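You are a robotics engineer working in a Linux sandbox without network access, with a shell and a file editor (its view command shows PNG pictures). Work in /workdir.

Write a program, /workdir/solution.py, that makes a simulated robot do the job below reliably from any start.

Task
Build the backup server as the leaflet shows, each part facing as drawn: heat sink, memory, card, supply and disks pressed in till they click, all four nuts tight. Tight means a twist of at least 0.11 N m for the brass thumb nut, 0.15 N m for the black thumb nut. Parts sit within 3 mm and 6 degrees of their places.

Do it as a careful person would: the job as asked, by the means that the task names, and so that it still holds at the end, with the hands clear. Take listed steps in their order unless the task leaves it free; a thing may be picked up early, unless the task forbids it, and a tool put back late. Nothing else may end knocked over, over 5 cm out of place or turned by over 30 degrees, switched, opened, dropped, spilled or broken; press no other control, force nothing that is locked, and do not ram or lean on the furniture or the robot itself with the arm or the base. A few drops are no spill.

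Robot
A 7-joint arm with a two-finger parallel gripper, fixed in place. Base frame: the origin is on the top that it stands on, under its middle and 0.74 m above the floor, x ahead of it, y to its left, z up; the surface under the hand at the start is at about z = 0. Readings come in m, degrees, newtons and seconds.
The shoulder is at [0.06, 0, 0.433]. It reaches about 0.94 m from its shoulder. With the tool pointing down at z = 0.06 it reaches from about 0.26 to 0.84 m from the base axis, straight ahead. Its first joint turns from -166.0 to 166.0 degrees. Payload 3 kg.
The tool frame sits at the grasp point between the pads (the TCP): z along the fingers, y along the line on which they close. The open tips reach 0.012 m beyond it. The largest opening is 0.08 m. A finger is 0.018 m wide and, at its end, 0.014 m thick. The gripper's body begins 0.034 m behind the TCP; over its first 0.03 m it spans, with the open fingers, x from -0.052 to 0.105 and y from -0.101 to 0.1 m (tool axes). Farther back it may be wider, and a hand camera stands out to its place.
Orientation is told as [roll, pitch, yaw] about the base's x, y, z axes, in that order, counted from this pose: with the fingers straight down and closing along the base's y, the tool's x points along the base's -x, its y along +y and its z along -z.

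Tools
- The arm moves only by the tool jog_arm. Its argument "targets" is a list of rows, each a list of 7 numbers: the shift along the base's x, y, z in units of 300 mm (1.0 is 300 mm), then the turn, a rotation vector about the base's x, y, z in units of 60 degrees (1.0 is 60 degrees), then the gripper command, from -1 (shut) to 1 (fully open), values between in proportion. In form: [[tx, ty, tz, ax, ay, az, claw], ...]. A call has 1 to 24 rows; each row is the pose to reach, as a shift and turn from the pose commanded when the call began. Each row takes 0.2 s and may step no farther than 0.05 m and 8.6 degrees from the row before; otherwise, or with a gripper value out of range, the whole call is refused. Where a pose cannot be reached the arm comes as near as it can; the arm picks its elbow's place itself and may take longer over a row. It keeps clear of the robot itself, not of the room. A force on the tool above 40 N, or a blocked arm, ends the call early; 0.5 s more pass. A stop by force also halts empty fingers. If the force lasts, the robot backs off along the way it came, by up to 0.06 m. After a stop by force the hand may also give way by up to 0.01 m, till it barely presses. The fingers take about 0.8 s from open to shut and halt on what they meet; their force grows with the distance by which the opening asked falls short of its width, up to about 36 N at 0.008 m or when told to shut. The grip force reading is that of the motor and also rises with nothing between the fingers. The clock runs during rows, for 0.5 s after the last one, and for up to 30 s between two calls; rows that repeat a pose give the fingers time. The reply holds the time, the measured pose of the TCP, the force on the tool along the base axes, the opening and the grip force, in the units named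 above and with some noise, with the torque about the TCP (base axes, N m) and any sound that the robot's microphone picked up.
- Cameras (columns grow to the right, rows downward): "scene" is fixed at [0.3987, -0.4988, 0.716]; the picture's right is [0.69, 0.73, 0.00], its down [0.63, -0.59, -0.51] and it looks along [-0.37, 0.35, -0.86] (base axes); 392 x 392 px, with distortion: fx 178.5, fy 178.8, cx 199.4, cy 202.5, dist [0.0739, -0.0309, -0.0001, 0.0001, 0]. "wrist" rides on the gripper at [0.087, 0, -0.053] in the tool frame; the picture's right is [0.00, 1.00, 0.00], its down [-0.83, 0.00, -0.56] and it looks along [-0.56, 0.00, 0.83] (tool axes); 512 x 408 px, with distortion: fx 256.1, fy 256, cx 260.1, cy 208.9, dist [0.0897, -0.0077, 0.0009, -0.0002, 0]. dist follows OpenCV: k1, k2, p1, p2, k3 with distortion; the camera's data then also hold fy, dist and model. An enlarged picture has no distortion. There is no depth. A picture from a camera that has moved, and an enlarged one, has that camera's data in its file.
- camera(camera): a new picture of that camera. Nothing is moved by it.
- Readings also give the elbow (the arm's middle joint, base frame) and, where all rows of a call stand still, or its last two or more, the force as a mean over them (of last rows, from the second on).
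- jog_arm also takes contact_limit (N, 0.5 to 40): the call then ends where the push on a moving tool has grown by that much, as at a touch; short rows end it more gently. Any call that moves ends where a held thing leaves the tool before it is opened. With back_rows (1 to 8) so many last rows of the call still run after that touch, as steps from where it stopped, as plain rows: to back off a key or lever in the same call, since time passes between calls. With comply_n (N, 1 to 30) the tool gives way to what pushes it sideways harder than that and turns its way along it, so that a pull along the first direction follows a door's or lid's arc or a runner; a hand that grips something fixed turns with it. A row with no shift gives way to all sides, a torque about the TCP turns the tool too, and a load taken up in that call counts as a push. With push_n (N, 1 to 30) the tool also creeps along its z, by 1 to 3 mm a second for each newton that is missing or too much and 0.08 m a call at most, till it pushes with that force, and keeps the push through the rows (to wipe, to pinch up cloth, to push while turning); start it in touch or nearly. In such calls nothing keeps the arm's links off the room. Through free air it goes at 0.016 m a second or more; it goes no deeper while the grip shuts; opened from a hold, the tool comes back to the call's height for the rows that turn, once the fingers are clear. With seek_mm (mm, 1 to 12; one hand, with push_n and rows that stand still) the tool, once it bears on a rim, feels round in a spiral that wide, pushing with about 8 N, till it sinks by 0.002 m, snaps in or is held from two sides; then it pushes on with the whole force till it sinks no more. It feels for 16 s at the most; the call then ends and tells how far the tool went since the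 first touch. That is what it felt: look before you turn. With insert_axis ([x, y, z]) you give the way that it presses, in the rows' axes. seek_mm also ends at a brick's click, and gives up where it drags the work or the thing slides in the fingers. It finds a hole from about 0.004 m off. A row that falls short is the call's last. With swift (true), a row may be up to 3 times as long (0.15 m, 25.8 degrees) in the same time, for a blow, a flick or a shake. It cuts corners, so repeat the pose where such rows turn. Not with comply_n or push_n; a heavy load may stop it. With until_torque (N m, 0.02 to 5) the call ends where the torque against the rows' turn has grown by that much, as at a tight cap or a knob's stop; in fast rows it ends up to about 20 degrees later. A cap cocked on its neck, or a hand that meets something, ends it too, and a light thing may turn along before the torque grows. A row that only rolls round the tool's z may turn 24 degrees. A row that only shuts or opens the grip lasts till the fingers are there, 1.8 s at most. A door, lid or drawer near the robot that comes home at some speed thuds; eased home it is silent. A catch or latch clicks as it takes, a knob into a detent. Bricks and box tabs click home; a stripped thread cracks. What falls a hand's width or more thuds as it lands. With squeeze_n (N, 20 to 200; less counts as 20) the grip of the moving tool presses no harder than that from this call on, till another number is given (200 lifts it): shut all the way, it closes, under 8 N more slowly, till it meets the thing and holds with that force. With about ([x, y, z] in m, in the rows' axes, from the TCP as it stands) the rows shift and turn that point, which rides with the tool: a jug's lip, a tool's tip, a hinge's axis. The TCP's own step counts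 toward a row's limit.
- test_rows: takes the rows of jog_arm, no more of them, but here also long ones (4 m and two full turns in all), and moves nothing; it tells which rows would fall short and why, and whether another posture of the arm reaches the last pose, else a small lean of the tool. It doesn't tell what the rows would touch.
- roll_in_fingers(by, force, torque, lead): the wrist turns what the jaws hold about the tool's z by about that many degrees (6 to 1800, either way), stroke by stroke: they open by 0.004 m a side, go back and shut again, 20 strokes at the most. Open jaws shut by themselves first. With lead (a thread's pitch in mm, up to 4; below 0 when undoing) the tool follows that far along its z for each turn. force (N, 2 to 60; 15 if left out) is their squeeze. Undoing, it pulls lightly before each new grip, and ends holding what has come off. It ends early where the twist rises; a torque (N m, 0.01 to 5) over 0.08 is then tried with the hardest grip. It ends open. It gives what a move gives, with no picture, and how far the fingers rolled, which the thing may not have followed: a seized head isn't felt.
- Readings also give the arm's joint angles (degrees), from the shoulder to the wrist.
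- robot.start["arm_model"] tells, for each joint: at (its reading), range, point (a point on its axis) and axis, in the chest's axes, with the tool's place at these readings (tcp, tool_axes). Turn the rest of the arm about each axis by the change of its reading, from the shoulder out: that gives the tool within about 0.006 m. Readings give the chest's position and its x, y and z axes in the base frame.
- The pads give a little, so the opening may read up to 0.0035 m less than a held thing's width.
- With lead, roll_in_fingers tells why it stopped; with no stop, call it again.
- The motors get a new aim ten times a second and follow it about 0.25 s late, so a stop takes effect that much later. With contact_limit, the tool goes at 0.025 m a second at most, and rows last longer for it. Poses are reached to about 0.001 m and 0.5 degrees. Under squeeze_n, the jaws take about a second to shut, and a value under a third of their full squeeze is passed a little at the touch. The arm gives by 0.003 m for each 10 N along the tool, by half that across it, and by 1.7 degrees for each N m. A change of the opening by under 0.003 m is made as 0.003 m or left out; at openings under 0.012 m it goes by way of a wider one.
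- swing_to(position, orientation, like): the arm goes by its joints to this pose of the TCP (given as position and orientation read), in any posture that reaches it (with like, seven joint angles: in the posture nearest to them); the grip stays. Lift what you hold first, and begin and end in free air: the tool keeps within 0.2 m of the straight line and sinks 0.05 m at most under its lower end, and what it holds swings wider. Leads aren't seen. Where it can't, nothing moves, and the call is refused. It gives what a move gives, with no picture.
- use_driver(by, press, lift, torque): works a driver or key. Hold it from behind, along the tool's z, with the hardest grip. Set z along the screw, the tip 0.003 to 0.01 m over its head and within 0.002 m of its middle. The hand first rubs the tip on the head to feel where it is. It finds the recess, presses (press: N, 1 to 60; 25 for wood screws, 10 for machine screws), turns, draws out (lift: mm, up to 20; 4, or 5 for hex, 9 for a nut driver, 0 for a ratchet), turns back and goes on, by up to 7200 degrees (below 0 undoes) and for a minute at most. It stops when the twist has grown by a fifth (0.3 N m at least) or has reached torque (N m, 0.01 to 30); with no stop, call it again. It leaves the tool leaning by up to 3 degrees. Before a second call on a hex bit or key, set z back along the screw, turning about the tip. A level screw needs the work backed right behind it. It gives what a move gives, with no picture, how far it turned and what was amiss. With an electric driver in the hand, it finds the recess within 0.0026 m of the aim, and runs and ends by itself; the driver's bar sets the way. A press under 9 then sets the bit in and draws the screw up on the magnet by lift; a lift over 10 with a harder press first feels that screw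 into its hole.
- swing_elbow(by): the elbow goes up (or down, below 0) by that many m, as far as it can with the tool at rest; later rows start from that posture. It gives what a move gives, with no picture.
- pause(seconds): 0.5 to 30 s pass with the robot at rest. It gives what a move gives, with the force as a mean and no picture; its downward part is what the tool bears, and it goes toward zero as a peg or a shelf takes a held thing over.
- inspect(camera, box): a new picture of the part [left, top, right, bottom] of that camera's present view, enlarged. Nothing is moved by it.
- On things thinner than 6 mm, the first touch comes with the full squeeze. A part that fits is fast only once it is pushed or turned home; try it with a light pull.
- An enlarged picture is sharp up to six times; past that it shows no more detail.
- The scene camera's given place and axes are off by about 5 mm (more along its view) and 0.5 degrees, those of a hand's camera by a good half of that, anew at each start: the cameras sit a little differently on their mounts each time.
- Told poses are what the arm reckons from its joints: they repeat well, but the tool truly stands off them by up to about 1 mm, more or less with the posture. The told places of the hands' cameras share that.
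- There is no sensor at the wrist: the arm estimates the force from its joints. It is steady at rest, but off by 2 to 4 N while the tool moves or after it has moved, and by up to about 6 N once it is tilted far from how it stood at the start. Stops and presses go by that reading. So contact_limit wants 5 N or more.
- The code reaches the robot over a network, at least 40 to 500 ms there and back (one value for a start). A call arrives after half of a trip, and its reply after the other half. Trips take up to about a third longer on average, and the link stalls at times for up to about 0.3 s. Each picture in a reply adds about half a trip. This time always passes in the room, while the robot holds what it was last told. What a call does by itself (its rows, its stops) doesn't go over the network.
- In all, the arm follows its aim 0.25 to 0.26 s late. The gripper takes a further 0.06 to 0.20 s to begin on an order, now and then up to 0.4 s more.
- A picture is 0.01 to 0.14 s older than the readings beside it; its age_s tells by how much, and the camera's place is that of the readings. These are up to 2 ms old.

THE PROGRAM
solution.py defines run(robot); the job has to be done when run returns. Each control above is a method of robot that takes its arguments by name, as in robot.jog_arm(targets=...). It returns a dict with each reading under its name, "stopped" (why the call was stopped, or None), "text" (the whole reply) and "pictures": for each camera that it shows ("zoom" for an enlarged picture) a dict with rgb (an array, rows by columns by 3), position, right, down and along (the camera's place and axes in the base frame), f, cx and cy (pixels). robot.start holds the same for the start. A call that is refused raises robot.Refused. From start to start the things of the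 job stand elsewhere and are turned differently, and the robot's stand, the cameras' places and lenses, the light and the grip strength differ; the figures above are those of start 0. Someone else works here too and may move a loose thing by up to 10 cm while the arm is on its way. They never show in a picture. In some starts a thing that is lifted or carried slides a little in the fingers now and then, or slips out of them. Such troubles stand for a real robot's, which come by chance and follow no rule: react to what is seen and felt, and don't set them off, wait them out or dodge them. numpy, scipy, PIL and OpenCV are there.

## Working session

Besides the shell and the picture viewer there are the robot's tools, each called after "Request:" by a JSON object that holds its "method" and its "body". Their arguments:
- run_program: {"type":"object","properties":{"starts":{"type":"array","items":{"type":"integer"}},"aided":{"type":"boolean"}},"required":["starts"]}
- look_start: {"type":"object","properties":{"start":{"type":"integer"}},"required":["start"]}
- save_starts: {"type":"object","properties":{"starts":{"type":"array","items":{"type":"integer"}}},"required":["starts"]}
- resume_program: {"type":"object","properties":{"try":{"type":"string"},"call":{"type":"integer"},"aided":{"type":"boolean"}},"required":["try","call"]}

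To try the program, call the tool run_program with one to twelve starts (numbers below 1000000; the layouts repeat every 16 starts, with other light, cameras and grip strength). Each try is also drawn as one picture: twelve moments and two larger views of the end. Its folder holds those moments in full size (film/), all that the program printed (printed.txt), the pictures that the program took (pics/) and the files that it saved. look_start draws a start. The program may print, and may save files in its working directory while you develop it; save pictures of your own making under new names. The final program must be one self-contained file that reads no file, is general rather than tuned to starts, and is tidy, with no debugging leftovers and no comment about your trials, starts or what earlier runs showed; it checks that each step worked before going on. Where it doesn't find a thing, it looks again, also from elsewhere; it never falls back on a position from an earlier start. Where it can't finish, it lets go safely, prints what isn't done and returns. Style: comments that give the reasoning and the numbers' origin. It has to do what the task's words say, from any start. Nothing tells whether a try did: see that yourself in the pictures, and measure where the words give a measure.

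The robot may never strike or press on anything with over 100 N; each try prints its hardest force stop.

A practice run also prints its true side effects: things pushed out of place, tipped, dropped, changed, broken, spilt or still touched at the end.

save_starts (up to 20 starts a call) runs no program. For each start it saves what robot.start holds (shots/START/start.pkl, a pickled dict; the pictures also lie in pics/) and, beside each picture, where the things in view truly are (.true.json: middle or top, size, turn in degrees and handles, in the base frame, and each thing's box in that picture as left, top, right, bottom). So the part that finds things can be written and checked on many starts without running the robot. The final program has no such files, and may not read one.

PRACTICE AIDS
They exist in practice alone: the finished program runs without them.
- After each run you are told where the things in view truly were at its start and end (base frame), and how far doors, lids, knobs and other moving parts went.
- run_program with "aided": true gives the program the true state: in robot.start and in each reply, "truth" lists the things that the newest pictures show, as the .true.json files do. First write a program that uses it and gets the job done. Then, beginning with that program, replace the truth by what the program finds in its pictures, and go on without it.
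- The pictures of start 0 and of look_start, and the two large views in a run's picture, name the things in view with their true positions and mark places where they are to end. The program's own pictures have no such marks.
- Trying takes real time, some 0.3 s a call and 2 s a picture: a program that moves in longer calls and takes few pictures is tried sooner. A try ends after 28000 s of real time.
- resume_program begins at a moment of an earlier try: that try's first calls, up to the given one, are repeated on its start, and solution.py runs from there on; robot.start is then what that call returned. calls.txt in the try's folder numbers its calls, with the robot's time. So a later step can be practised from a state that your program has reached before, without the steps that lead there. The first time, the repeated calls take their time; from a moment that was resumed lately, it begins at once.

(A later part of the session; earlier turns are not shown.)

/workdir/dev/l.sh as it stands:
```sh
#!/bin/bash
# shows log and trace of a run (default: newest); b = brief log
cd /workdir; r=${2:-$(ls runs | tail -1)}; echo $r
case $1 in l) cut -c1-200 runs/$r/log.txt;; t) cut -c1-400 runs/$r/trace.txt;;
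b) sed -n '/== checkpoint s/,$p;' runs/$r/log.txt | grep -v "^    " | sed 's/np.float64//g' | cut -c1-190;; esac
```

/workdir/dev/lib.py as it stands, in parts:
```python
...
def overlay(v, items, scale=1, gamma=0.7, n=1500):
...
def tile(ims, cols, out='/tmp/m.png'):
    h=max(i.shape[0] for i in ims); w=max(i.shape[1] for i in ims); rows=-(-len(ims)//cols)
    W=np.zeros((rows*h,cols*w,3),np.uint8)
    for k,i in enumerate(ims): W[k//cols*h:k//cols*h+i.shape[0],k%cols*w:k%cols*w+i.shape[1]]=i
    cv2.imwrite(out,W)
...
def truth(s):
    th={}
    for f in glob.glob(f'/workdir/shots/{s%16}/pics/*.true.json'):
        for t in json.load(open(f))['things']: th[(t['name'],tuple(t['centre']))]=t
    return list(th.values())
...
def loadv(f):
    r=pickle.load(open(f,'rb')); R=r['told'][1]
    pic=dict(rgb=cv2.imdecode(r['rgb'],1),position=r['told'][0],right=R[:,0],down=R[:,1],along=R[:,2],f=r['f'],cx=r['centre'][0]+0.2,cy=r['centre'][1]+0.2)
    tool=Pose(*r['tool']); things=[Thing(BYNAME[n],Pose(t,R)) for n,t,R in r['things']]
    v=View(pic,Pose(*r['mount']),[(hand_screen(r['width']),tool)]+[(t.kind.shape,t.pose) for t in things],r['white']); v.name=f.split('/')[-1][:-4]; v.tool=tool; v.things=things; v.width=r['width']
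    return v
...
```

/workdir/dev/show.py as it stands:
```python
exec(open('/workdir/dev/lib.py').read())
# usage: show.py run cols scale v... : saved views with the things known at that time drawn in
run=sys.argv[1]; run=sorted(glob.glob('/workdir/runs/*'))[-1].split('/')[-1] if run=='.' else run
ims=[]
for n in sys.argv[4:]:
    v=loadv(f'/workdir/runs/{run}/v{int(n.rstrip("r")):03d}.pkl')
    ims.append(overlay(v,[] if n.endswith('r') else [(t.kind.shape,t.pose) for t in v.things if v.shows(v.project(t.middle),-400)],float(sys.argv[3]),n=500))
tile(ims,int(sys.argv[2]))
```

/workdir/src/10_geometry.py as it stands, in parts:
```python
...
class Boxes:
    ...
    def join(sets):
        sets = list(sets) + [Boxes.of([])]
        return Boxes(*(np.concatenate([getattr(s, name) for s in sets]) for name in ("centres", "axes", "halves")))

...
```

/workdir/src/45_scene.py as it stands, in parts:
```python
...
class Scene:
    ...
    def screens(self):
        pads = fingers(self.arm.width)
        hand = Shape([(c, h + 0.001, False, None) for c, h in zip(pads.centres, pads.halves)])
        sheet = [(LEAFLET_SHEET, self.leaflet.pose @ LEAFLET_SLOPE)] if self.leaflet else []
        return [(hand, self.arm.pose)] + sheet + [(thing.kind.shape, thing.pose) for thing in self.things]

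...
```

```bash
cd /workdir; dev/l.sh b 033_start4 | grep -v "^  examine\|^  v0\|^swing" | cut -c1-100 | sed -n '46,66p' | sed 's/  */ /g'; echo ...; sed -n '/== checkpoint 14/,$p' runs/033_start4/log.txt | grep -v "^    \|^swing" | cut -c1-120 | sed 's/  */ /g' | head -34
```

```text
pick processor off plan [-0.36 0.75 0.12] [ 0. -0.02 0.02]
 gripped 32.90 [ 0.08 0.5 -0.34]
 load v081 0.64 0.67 [0.38 0.35 0.36] [-0.04 -0.62 0.1 ]
 base v082 0.67 [-0.18 0.13 -0.3 ] [-0.09 -0.05 -0.1 ]
 lowered [0.3 0.24 2.06] [ 3. -1.2 1.9]
 load v083 0.65 0.66 [ 0.74 -0. 0.64] [-0.01 -0.36 -0.16]
 base v084 0.67 [0.02 0.29 0.08] [ 0.01 -0.02 0.01]
 lowered [-0.42 -0.08 3.12] [ 3.7 -0.3 0. ]
 load v085 0.63 0.65 [ 0.38 -0.16 0.02] [-0.14 -0.05 -0.01]
 base v086 0.68 [ 0.02 -0.06 -0.07] [-0. 0. 0.01]
 lowered [0.25 0.02 3.1 ] [ 3.5 -1. 1.4]
TROUBLE 636 the processor does not go in
 load v087 0.62 0.67 [ 0.28 0.29 -0.96] [ 0.05 -0.34 -0. ]
 lowered [-0.02 0.42 1.65] [ 3.8 -1.4 0.8]
choose processor 2.99 cost 0.00 width 33.80 lean 0 yaw 179 727
pick processor off plan [-1.5 -0.14 -1.63] [-0.07 0.07 -0.07]
 gripped 31.80 [-0.38 -0.16 0.34]
 load v089 0.65 0.65 [ 0.8 -0.46 0.58] [ 0.15 -0.82 -0.33]
 base v090 0.67 [-0.17 -0.09 0.15] [-0.01 -0.04 -0.01]
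 lowered [-0.81 0.2 3.02] [ 3.8 -0.3 -0.6]
 load v091 0.64 0.66 [0.17 0.02 0.26] [0.05 0.41 0.19]
...
== checkpoint 14 1277 cpu 228.25 t 2000.60 MB 327
choose orange disk 5.29 cost 0.20 width 69.70 lean 0 yaw 179 26
 examine v155 orange disk [0.56, 0.56, 0.35, 0.55, 0.35, 0.55, 0.34, 0.34, 0.26, 0.33, 0.25, 0.34] [ 294.85 -225.37 
pick orange disk off plan [-0.32 -0.18 -0.35] [-0.04 0.03 0.41]
 gripped 70.00 [0.11 0.39 0.51]
 load v156 0.52 0.53 [-0.35 -0.64 -0.48] [-0.65 -0.06 0.08]
 base v157 0.70 [-0.29 -0.39 0.06] [-0.18 0.03 -0.07]
 lowered [ 0.5 0.42 -0.22] [ 3.9 2.6 -6.4]
 seated v158 0.59 [ 0.22 -0.39 0.24] [-0.26 0.41 -0.16]
== checkpoint 15 1319 cpu 231.25 t 2047.50 MB 327
 examine v163 blue disk [0.35, 0.32, 0.29, 0.25, 0.29, 0.15, 0.24, 0.18, 0.16, 0.15, 0.16, 0.13] [ 384.15 -222.43 5.
 v163 blue disk 0.46 0.24 [ 444. -224. 5.] -92 91
 examine v168 blue disk [0.65, 0.64, 0.41, 0.48, 0.41, 0.47, 0.22, 0.22, 0.14, 0.17, 0.13, 0.17] [ 384.78 -227.89 26.
 v168 blue disk 0.67 0.53 [ 444. -227. 15.] -89 101
 examine v169 blue disk [0.33, 0.38, 0.35, 0.33, 0.39, 0.33, 0.5, 0.51, 0.4, 0.39, 0.32, 0.36] [ 477.95 -224.95 5.42
 v169 blue disk 0.58 0.34 [ 474. -221. 65.] -90 6
 examine v170 blue disk [0.33, 0.41, 0.32, 0.3, 0.33, 0.29, 0.18, 0.22, 0.14, 0.13, 0.15, 0.15] [ 482.19 -324.94 34.9
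 v170 blue disk 0.55 0.22 [ 486. -265. 43.] -68 100
 examine v171 blue disk [0.33, 0.35, 0.22, 0.22, 0.23, 0.24, 0.29, 0.19, 0.17, 0.18, 0.17, 0.17] [ 484.97 -203.85 0.
 v171 blue disk 0.46 0.28 [ 474. -203. 59.] -90 4
 examine v176 blue disk [0.66, 0.66, 0.22, 0.22, 0.22, 0.22, 0.36, 0.72, 0.12, 0.11, 0.12, 0.13] [ 373.12 -253.78 41.
 v176 blue disk 0.70 0.72 [ 433. -256. 42.] -101 89
TROUBLE 1349 no grip suits the blue disk
TROUBLE 1351 no grip suits the blue disk
TROUBLE 1353 no grip suits the blue disk
TROUBLE 1355 no grip suits the blue disk
TROUBLE 1357 no grip suits the blue disk
TROUBLE 1359 no grip suits the blue disk
TROUBLE 1361 no grip suits the blue disk
TROUBLE 1363 no grip suits the blue disk
```

```bash
cd /workdir; export OPENBLAS_NUM_THREADS=1; sed -n '/== checkpoint 10/,/== checkpoint 14/p' runs/033_start4/log.txt | grep -v "^    \|^swing\|examine" | cut -c1-90 | sed 's/  */ /g' | awk '/checkpoint 12/{p=1} p' | head -42 | paste - - ; python3 dev/show.py 033_start4 3 1 83 84 84r 146 147 147r
```

```text
== checkpoint 12 1188 cpu 222.37 t 1905.30 MB 327	choose blue disk 5.79 cost 0.20 width 69.70 lean 0 yaw -1 7
pick blue disk off plan [-0.16 -0. -0.28] [-0.05 -0.01 -0.12]	 gripped 70.00 [-0.11 -0.13 0.07]
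 load v148 0.65 0.64 [ 0.56 0.61 -0.02] [ 0.36 -0.07 -0.37]	 base v149 0.59 [ 0.98 -0.44 -0.09] [-0.07 -0.1 0.21]
 lowered [ 0.69 -0.39 1.06] [ 5.8 -0.1 -2.6]	 pushed 14 [-0.01 -0.32 -0.04] [ 5.6 2.21 10.58] heard: snap
 seated v150 0.67 [0.48 0.34 0.21] [-0.42 -0.14 -0.32]	== checkpoint 13 1236 cpu 225.32 t 1954.50 MB 327
choose blue disk 5.75 cost 0.20 width 69.70 lean 0 yaw -1 10	pick blue disk off plan [-0.07 -0.36 0. ] [-0.04 0. -0.02]
 gripped 69.90 [0.03 0.56 0.62]	 load v152 0.63 0.63 [ 0.3 0.07 -0.1 ] [ 0.17 -0.24 -0.33]
 base v153 0.66 [ 0.16 -0.01 -0.24] [ 0.09 -0.06 0.04]	 lowered [-0.22 -0.76 0.46] [ 2.4 0.7 -3.2]
 seated v154 0.67 [0.7 0.68 0.05] [-0.52 -0.16 0.03]	== checkpoint 14 1277 cpu 228.25 t 2000.60 MB 327
```

View /tmp/m.png

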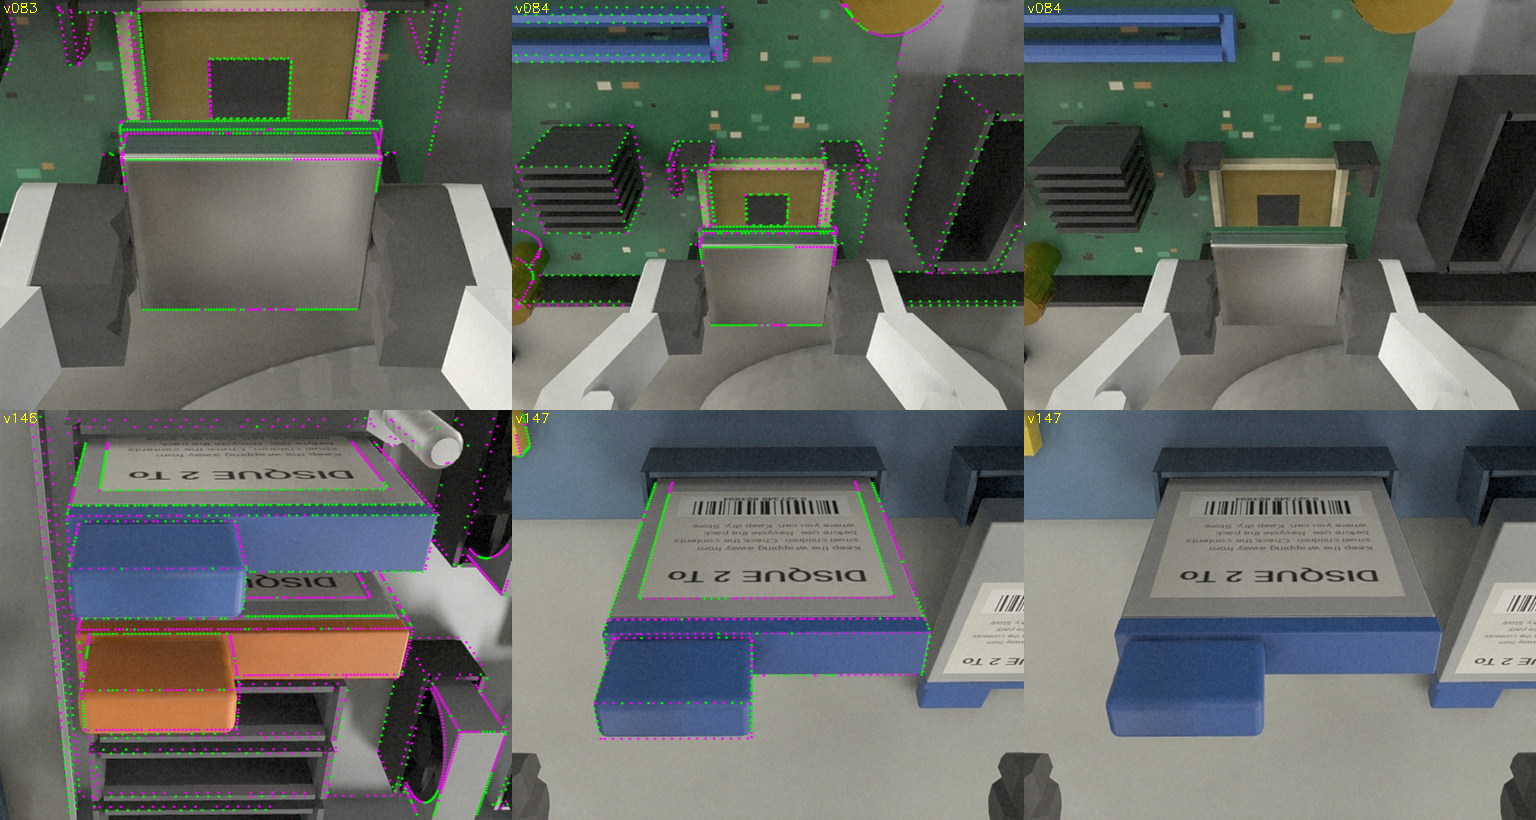

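```bash
cd /workdir; export OPENBLAS_NUM_THREADS=1; sed -n '/== checkpoint 10/,/== checkpoint 11/p' runs/033_start4/log.txt | grep -v "^    \|^swing" | cut -c1-170 | sed 's/  */ /g; s/\[0\.[0-9]*, .*[0-9]\] \[/[/' | head -42 | paste - - ; python3 dev/show.py 033_start4 4 0.75 125 126 127 128 129 137 138 139
```

```text
== checkpoint 10 957 cpu 202.53 t 1673.30 MB 327	choose blue disk 4.49 cost 1.13 width 69.70 lean -8 yaw 179 228
 examine v124 blue disk [ 387.25 -225.2 7.78] -90 0.00	pick blue disk off plan [-0.1 -0.02 -0.23] [-0.04 0.03 0.15]
 gripped 70.00 [ 0.47 -0.13 -0.32]	 load v125 0.10 0.47 [ -2.61 5.98 -10.74] [ 1.14 0.58 -0.95]
 base v126 0.64 [-0.52 -0.11 -0.72] [ 0.18 -0.04 -0.07]	 lowered [-0.34 0.27 57.71] [ 4.5 -0.2 -1.5]
 load v127 0.41 0.28 [-0.17 0.19 0.56] [ 0.1 0.2 -0.21]	 base v128 0.62 [ 0.04 -0. 0.15] [ 0.1 -0.04 -0.01]
 lowered [ 0.39 -0.67 57.52] [ 5.1 -0.9 0.3]	 load v129 0.43 0.43 [-0.64 -0.38 0.2 ] [-0.05 0.1 -0.09]
 base v130 0.62 [-0.06 0.23 -0.08] [ 0.03 -0. 0. ]	 lowered [-0.04 -0.09 57.77] [ 4.4 -1.5 -1.5]
TROUBLE 1016 the blue disk does not go in	 load v131 0.42 0.43 [0.06 0.15 0.09] [-0.01 0.05 0.08]
 base v132 0.60 [-0.13 -0.22 0.1 ] [ 0.03 -0.03 -0.02]	 lowered [-0.58 0.67 57.96] [ 4.8 0.4 -2.7]
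 load v133 0.39 0.24 [-0.18 -0.33 0.16] [-0.13 -0.01 0.13]	 base v134 0.61 [-0.03 -0.02 -0.09] [ 0.02 -0. 0.02]
 lowered [ 0.05 0.4 58.24] [ 3.9 0.2 -2.6]	 load v135 0.39 0.83 [ 1.87 -2.71 -1.52] [ 0.43 -0.13 -0.53]
 base v136 0.62 [ 0.11 0.06 -0.06] [-0.05 -0.01 -0.03]	 lowered [ 0.37 -0.22 56.46] [ 5.8 -0.6 -3.5]
TROUBLE 1044 the blue disk does not go in	 load v137 0.48 0.51 [ 0.17 -1.2 -0.17] [-0.83 -0. 0.78]
 lowered [-0.2 0.09 22.78] [ 4.6 -0.4 -2.2]	choose blue disk 4.26 cost 1.53 width 29.40 lean 44 yaw -1 410
 examine v138 blue disk [ 384.57 -222.57 7.8 ] -90 0.00	TROUBLE 1088 the blue disk is no longer where it was
choose blue disk 3.99 cost 0.93 width 29.40 lean 8 yaw -1 562	 examine v139 blue disk [ 295.17 -330.38 7.79] -90 0.00
pick blue disk off plan [-0.19 -0.46 -0.12] [ 0.02 -0.02 -0.25]	 gripped 30.00 [0. 0.32 0.28]
 load v140 0.68 0.69 [-0.27 1.2 0.18] [0.57 0.14 0.01]	 base v141 0.59 [0.4 0.13 0.03] [-0.02 0. 0.08]
 lowered [ 0.06 -0.23 0.63] [ 0.9 -2.1 3.7]	 seated v142 0.61 [0.46 0.62 0.41] [ 0.1 0.04 -0.01]
== checkpoint 11 1133 cpu 219.21 t 1849.40 MB 327	
```

View /tmp/m.png

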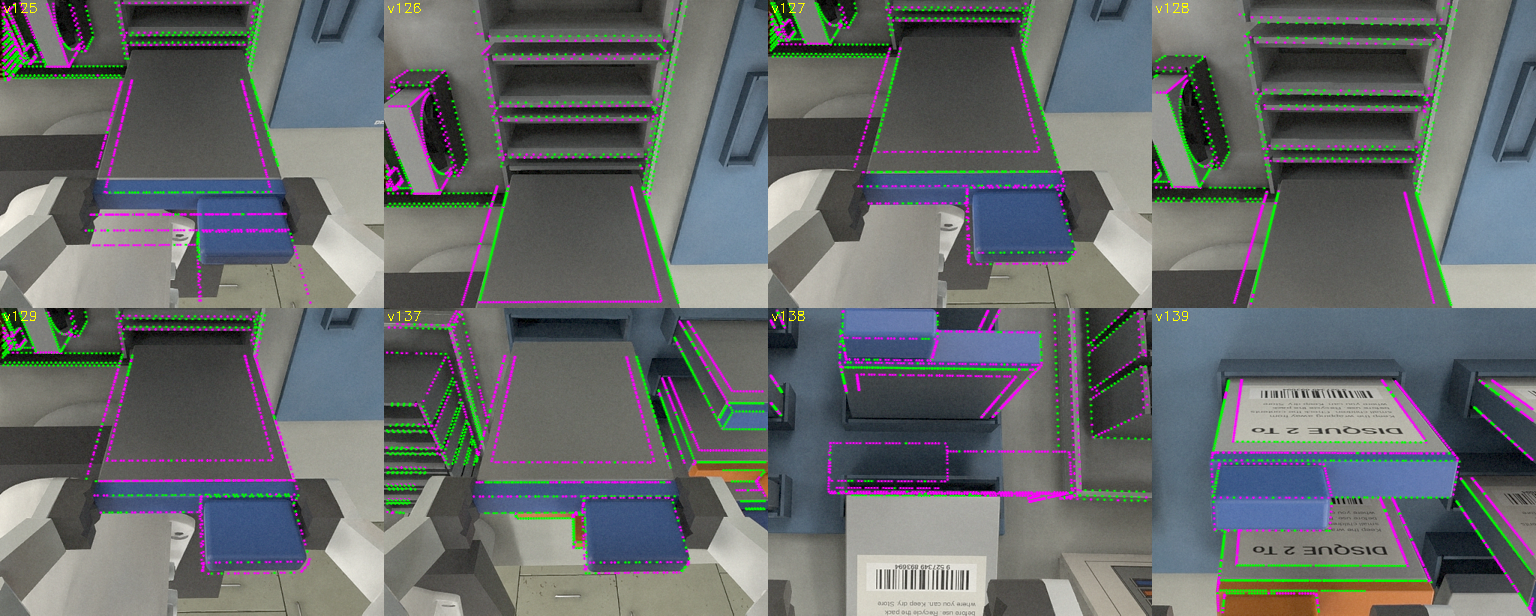

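```bash
cd /workdir; export OPENBLAS_NUM_THREADS=1; sed -n '/== checkpoint 0/,$p' runs/033_start1/log.txt | grep -v "^    \|^swing" | cut -c1-150 | sed 's/  */ /g' | head -12; echo; sed -n '/== checkpoint 0/,$p' runs/033_start2/log.txt | grep -v "^    \|^swing" | cut -c1-150 | sed 's/  */ /g' | head -5; ls runs/033_start1/v*.pkl | tail -1;  python3 - <<'E'
exec(open('/workdir/dev/lib.py').read())
for s in range(16):
    T=truth(s); ch=[t for t in T if t['name']=='server chassis'][0]
    print(s,np.round(np.array(ch['centre'][:2])*1000),'|','; '.join('%s %d %d %d'%(t['name'][:5],*np.round(np.array(t['centre'])*1000)) for t in T if 'brass' in t['name'] or t['name']=='heat sink'))
E
```

```text
== checkpoint 0 111 cpu 29.92 t 120.00 MB 310
choose brass thumb nut 3.05 cost 2.42 width 17.50 lean 84 yaw 21 3458
 examine v052 brass thumb nut [0.02, 0.02, 0.01, 0.01, 0.02, 0.01] [129.15 341.23 8.77] -158 90.00
TROUBLE 127 the brass thumb nut is no longer where it was
choose brass thumb nut 5.80 cost 0.00 width 17.50 lean 0 yaw -162 48
 examine v053 brass thumb nut [0.75, 0.74, 0.33, 0.74, 0.33, 0.73] [204.92 229.93 8.28] 2 0.00
pick brass thumb nut off plan [-0.06 -0.72 0.07] [ 0.01 -0.01 0.03]
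 gripped 16.80 [-0.51 -0.03 0.72]
 load v054 0.80 0.81 [0.31 0.72 0.61] [-0.29 -0.75 -0.03]
 base v055 0.66 [-0.38 -0.61 0.24] [-0.12 -0.26 0.35]
 lowered [0.12 0.24 5.19] [ 1.8 -1.5 2.2]
 seated v056 0.81 [-0.07 0.26 0.35] [ 0.3 0.26 -0.18]

== checkpoint 0 116 cpu 29.73 t 109.80 MB 292
TROUBLE 116 no grip suits the brass thumb nut
TROUBLE 118 no grip suits the brass thumb nut
TROUBLE 120 no grip suits the brass thumb nut
TROUBLE 122 no grip suits the brass thumb nut
runs/033_start1/v058.pkl
0 [313. -47.] | heat  211 295 24
1 [320. -35.] | brass 111 333 9
2 [319.   2.] | brass 104 244 9; brass 205 230 19; heat  210 345 24
3 [298. -46.] | brass 195 234 19; brass 197 184 19; heat  199 299 24
4 [276.  10.] | brass 155 280 19; brass 155 230 19; heat  52 283 16
5 [320. -42.] | brass 113 349 9; brass 111 242 9; heat  210 295 24
6 [314.  56.] | brass 112 279 9; brass 207 283 19; heat  211 398 24
7 [276.  13.] | brass 89 408 12; brass 155 230 19; heat  160 345 24
8 [ 349. -105.] | heat  498 202 24
9 [263. -53.] | brass 52 321 9
10 [320.  15.] | brass 88 299 9; brass 205 230 19; heat  210 345 24
11 [337. -55.] | brass 204 239 19; brass 205 189 19; heat  209 304 24
12 [323.  54.] | brass 205 330 19; brass 205 280 19
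13 [271.  -1.] | brass 40 312 9; brass 151 241 19; heat  159 355 24
14 [273.  22.] | heat  18 345 16
15 [314.  64.] | brass 205 330 19; brass 99 288 9; heat  87 349 16
```

```bash
cd /workdir; export OPENBLAS_NUM_THREADS=1; sed -n '/== checkpoint 0/,$p' runs/033_start13/log.txt | grep "  base\|  load" | cut -c1-150 | sed 's/  */ /g' | sed -n 3,8p;  python3 dev/show.py 033_start13 3 1 92 93 93r 87 88 90
```

```text
 load v092 0.79 0.79 [-0.18 -0.41 -0.02] [-0.35 -0.11 -0.12]
 base v093 0.15 [-0.71 0.08 -0.26] [-0.02 -0.03 -0.07]
 load v094 0.77 0.79 [-0.17 0.23 -0.12] [ 0.05 0.03 -0.13]
 base v095 0.16 [1.82 0.21 0.41] [-0.14 0.01 -0.09]
 load v096 0.77 0.77 [ 0.1 -0.22 0.14] [-0.06 0.03 -0.38]
 base v097 0.15 [ 0.53 0.26 -0.02] [-0.02 -0. 0.09]
```

View /tmp/m.png

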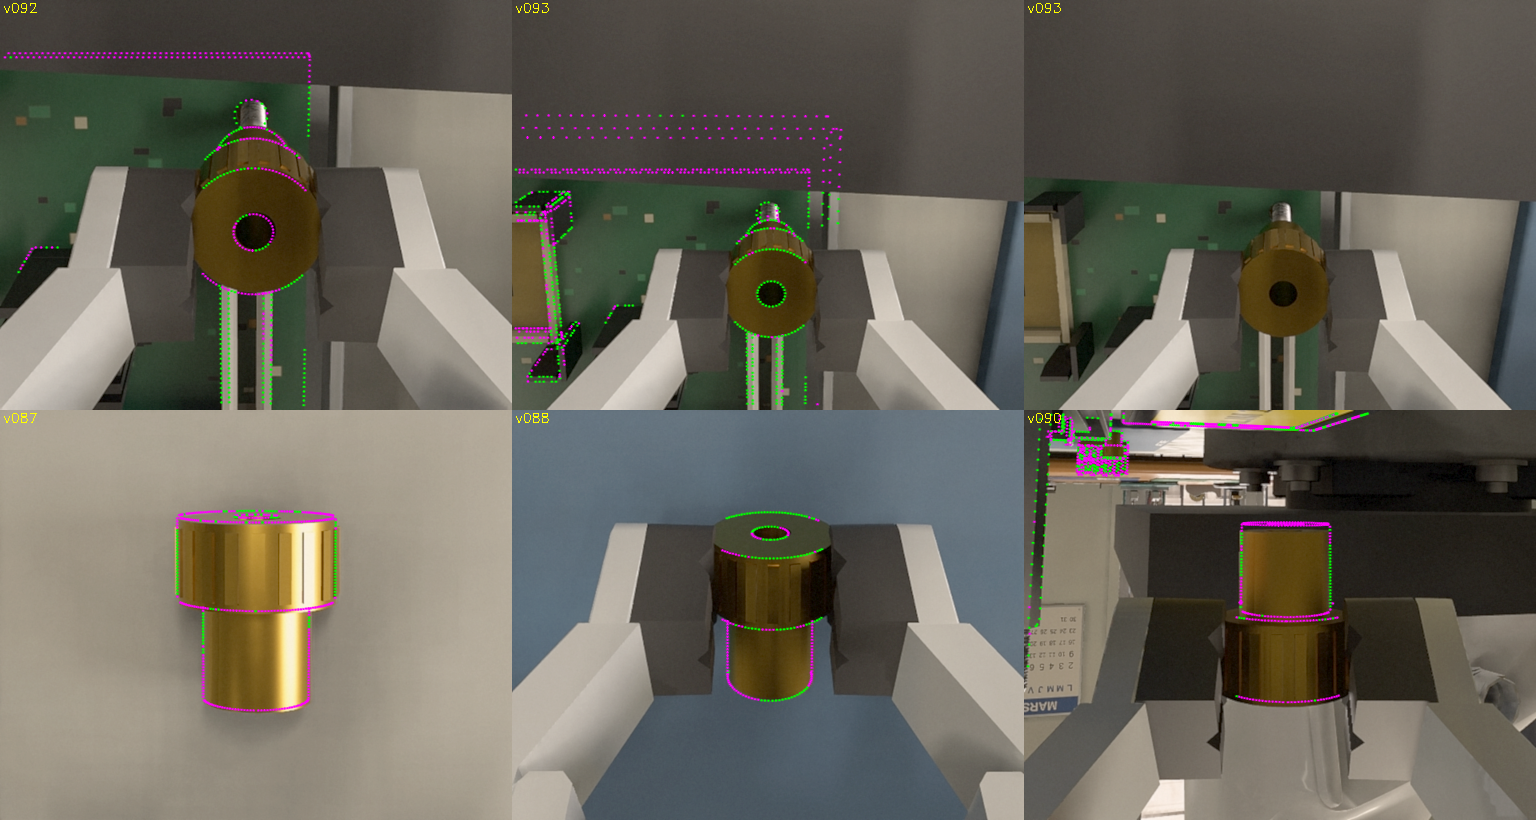

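```bash
cd /workdir; export OPENBLAS_NUM_THREADS=1; grep -A1 "examine v03[34]" runs/033_start9/log.txt | cut -c1-150; grep "examine v04[45]\|examine v028\|examine v01[678]" runs/033_start13/log.txt | cut -c1-170; python3 - <<'E'
exec(open('/workdir/dev/lib.py').read())
ims=[]
for r,n,m in (('033_start9',34,35),('033_start13',45,46),('033_start13',28,29),('033_start9',26,35),('033_start8',16,17),('033_start8',30,31)):
    v=loadv(f'/workdir/runs/{r}/v{n:03d}.pkl'); w=loadv(f'/workdir/runs/{r}/v{m:03d}.pkl')
    v.screens=v.screens[:1]+[(t.kind.shape,t.pose) for t in w.things]
    ims.append(overlay(v,[(t.kind.shape,t.pose) for t in w.things[-2:]],1,n=400))
tile(ims,3)
E
```

```text
  examine v033 memory module [0.83, 0.74, 0.75, 0.74, 0.72, 0.82] [360.65 194.1    8.02] 90 0.00
  v033 memory module 0.69 0.82 [361. 194.  23.] 90 0
  examine v034 memory module [0.42, 0.16, 0.13, 0.64, 0.14, 0.66] [360.64 203.46   8.  ] 90 0.00
  v034 memory module 0.61 0.63 [361. 203.  23.] 90 0
  examine v016 blue disk [0.65, 0.65, 0.56, 0.64, 0.56, 0.64, 0.65, 0.65, 0.53, 0.62, 0.53, 0.63] [ 386.95 -224.14    7.88] -90 0.00
  examine v017 blue disk [0.74, 0.73, 0.6, 0.71, 0.59, 0.72, 0.55, 0.54, 0.45, 0.55, 0.45, 0.55] [ 340.92 -224.21    7.93] -90 0.00
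  examine v018 blue disk [0.65, 0.29, 0.3, 0.3, 0.3, 0.29, 0.39, 0.42, 0.31, 0.28, 0.35, 0.37] [ 387.69 -223.57    7.89] -90 0.60
  examine v028 blue disk [0.63, 0.56, 0.49, 0.48, 0.5, 0.48, 0.64, 0.43, 0.37, 0.4, 0.37, 0.39] [ 327.97 -220.42   20.63] 90 9.60
  examine v044 memory module [0.87, 0.88, 0.82, 0.88, 0.82, 0.88] [355.78 250.15   8.03] 89 0.00
  examine v045 memory module [0.7, 0.7, 0.2, 0.69, 0.2, 0.69] [356.2  266.07   8.02] 89 0.00
```

View /tmp/m.png

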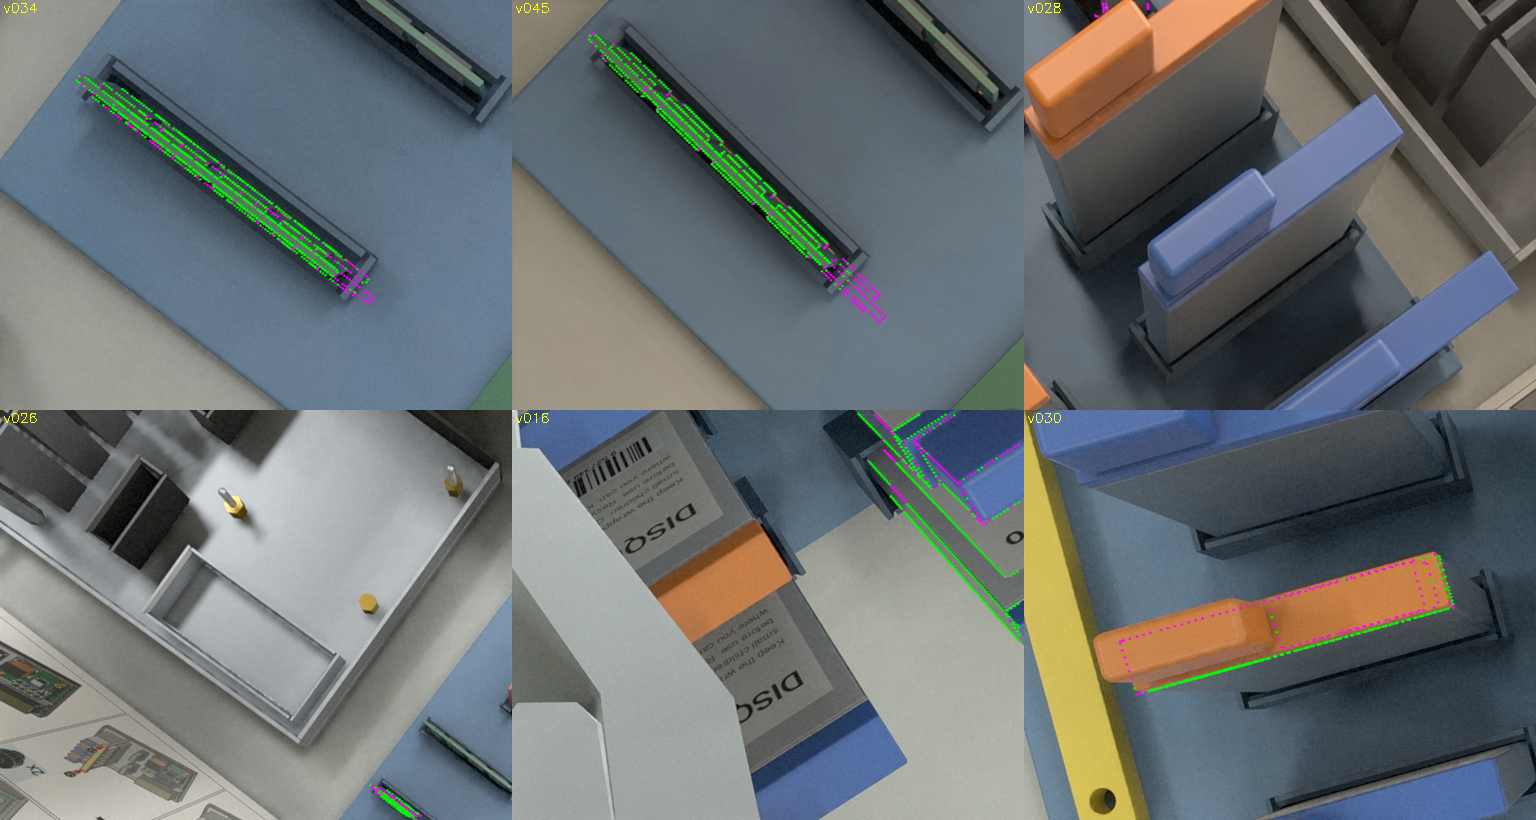

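```bash
cd /workdir; for r in 033_start4 033_start8 033_start1 032_start3; do echo "== $r"; awk '/^turning/{printf "\n[lean %s room %s] ", $6,$10} /^    -?[0-9]+ -?[0-9]+ /{printf "%d%s ", $3*100, ($0 ~ /stopped/ ? "*" : "")} /^  nut/{printf "<%s> ", $NF}' runs/$r/log.txt; echo; done
```

```text
== 033_start4

[lean -20 room 22] <5.84]> -32 -32 -26 -35 -10 -28 -47 -37 -25 
[lean 32 room 28] <5.44]> -28 -35 -37 -47 -56 -38 -37 -34 -31 -31 -35 -48 -32 -35 -18 -13 -48 -43 -30 -42 -33 -30 -32 -40 -30 -35 -30 -34 -32 -37 -22 -20 -17* 3 -14 -10 -16 -22 -17 -3 -16 -11 -37 -27 -25 -23 -9 -23 -20 -28 -24 -21 -56 -27 -39* -48 0 -56 <1.57]> 
[lean 20 room 24] <1.53]> -32 -32 -20 -45 -28 -28 -20 -30 -33 -3* -13 -37 -28 -28 -48 -41* -31 -34 -27 -44* -36 -42 0* -36 -28 -28 -22 -37 -39 -34 -36 -27* <1.69]> 
[lean 20 room 24] <1.74]> -30 -27 -34 -23 -25* -12* -41* <1.39]> 
[lean 0 room 60] <5.41]> -28 -27 -23* -26 -35 -39 -28 -33 -32 -37 -39 -23 -8* -25 -25 -38 -41 -19 -26* -32* -43* <0.37]> 
== 033_start8

[lean 0 room 60] <4.31]> -2 -8 -16* -4 13 2 1 -12 5 -5 -15 -2 -6 -4 -7 1 -2 -10* 9 -4* -12* <-0.37]> 
[lean 0 room 60] <5.19]> -10 -10 -4 -20 -1* -3 -2 18 -14 -20 2 -12 -10 -12 -3 -21 -12* -9 21 -18* -25* <0.53]> 
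== 033_start1

[lean 0 room 32] <5.09]> 10 -2 7 4 -14 8 2 -7 -10 -4 -9 20 4 9 6 -7* 1 18 0 -10 -4 -13 2* 3 4 9 6 18 -5 -12 5 -12 -6* -3 -1* -17* <]> 
== 032_start3

[lean 36 room 60] <6.72]> -3 -10 -11 3 -9 -6 2 17 -6 -4 6 -4 -9 -2 7 -4 -8 6 -14* 15* -28* <0.58]> 
[lean 0 room 42.00] <6.85]> -1 -8 -4 -12 3 -6 -13 -5 -16 -10 2 2 -12 1 -2 -5 -21 -11 -3 -9 -18 -8 -7 -10 -16 -19* 7* -36* <]> 
```

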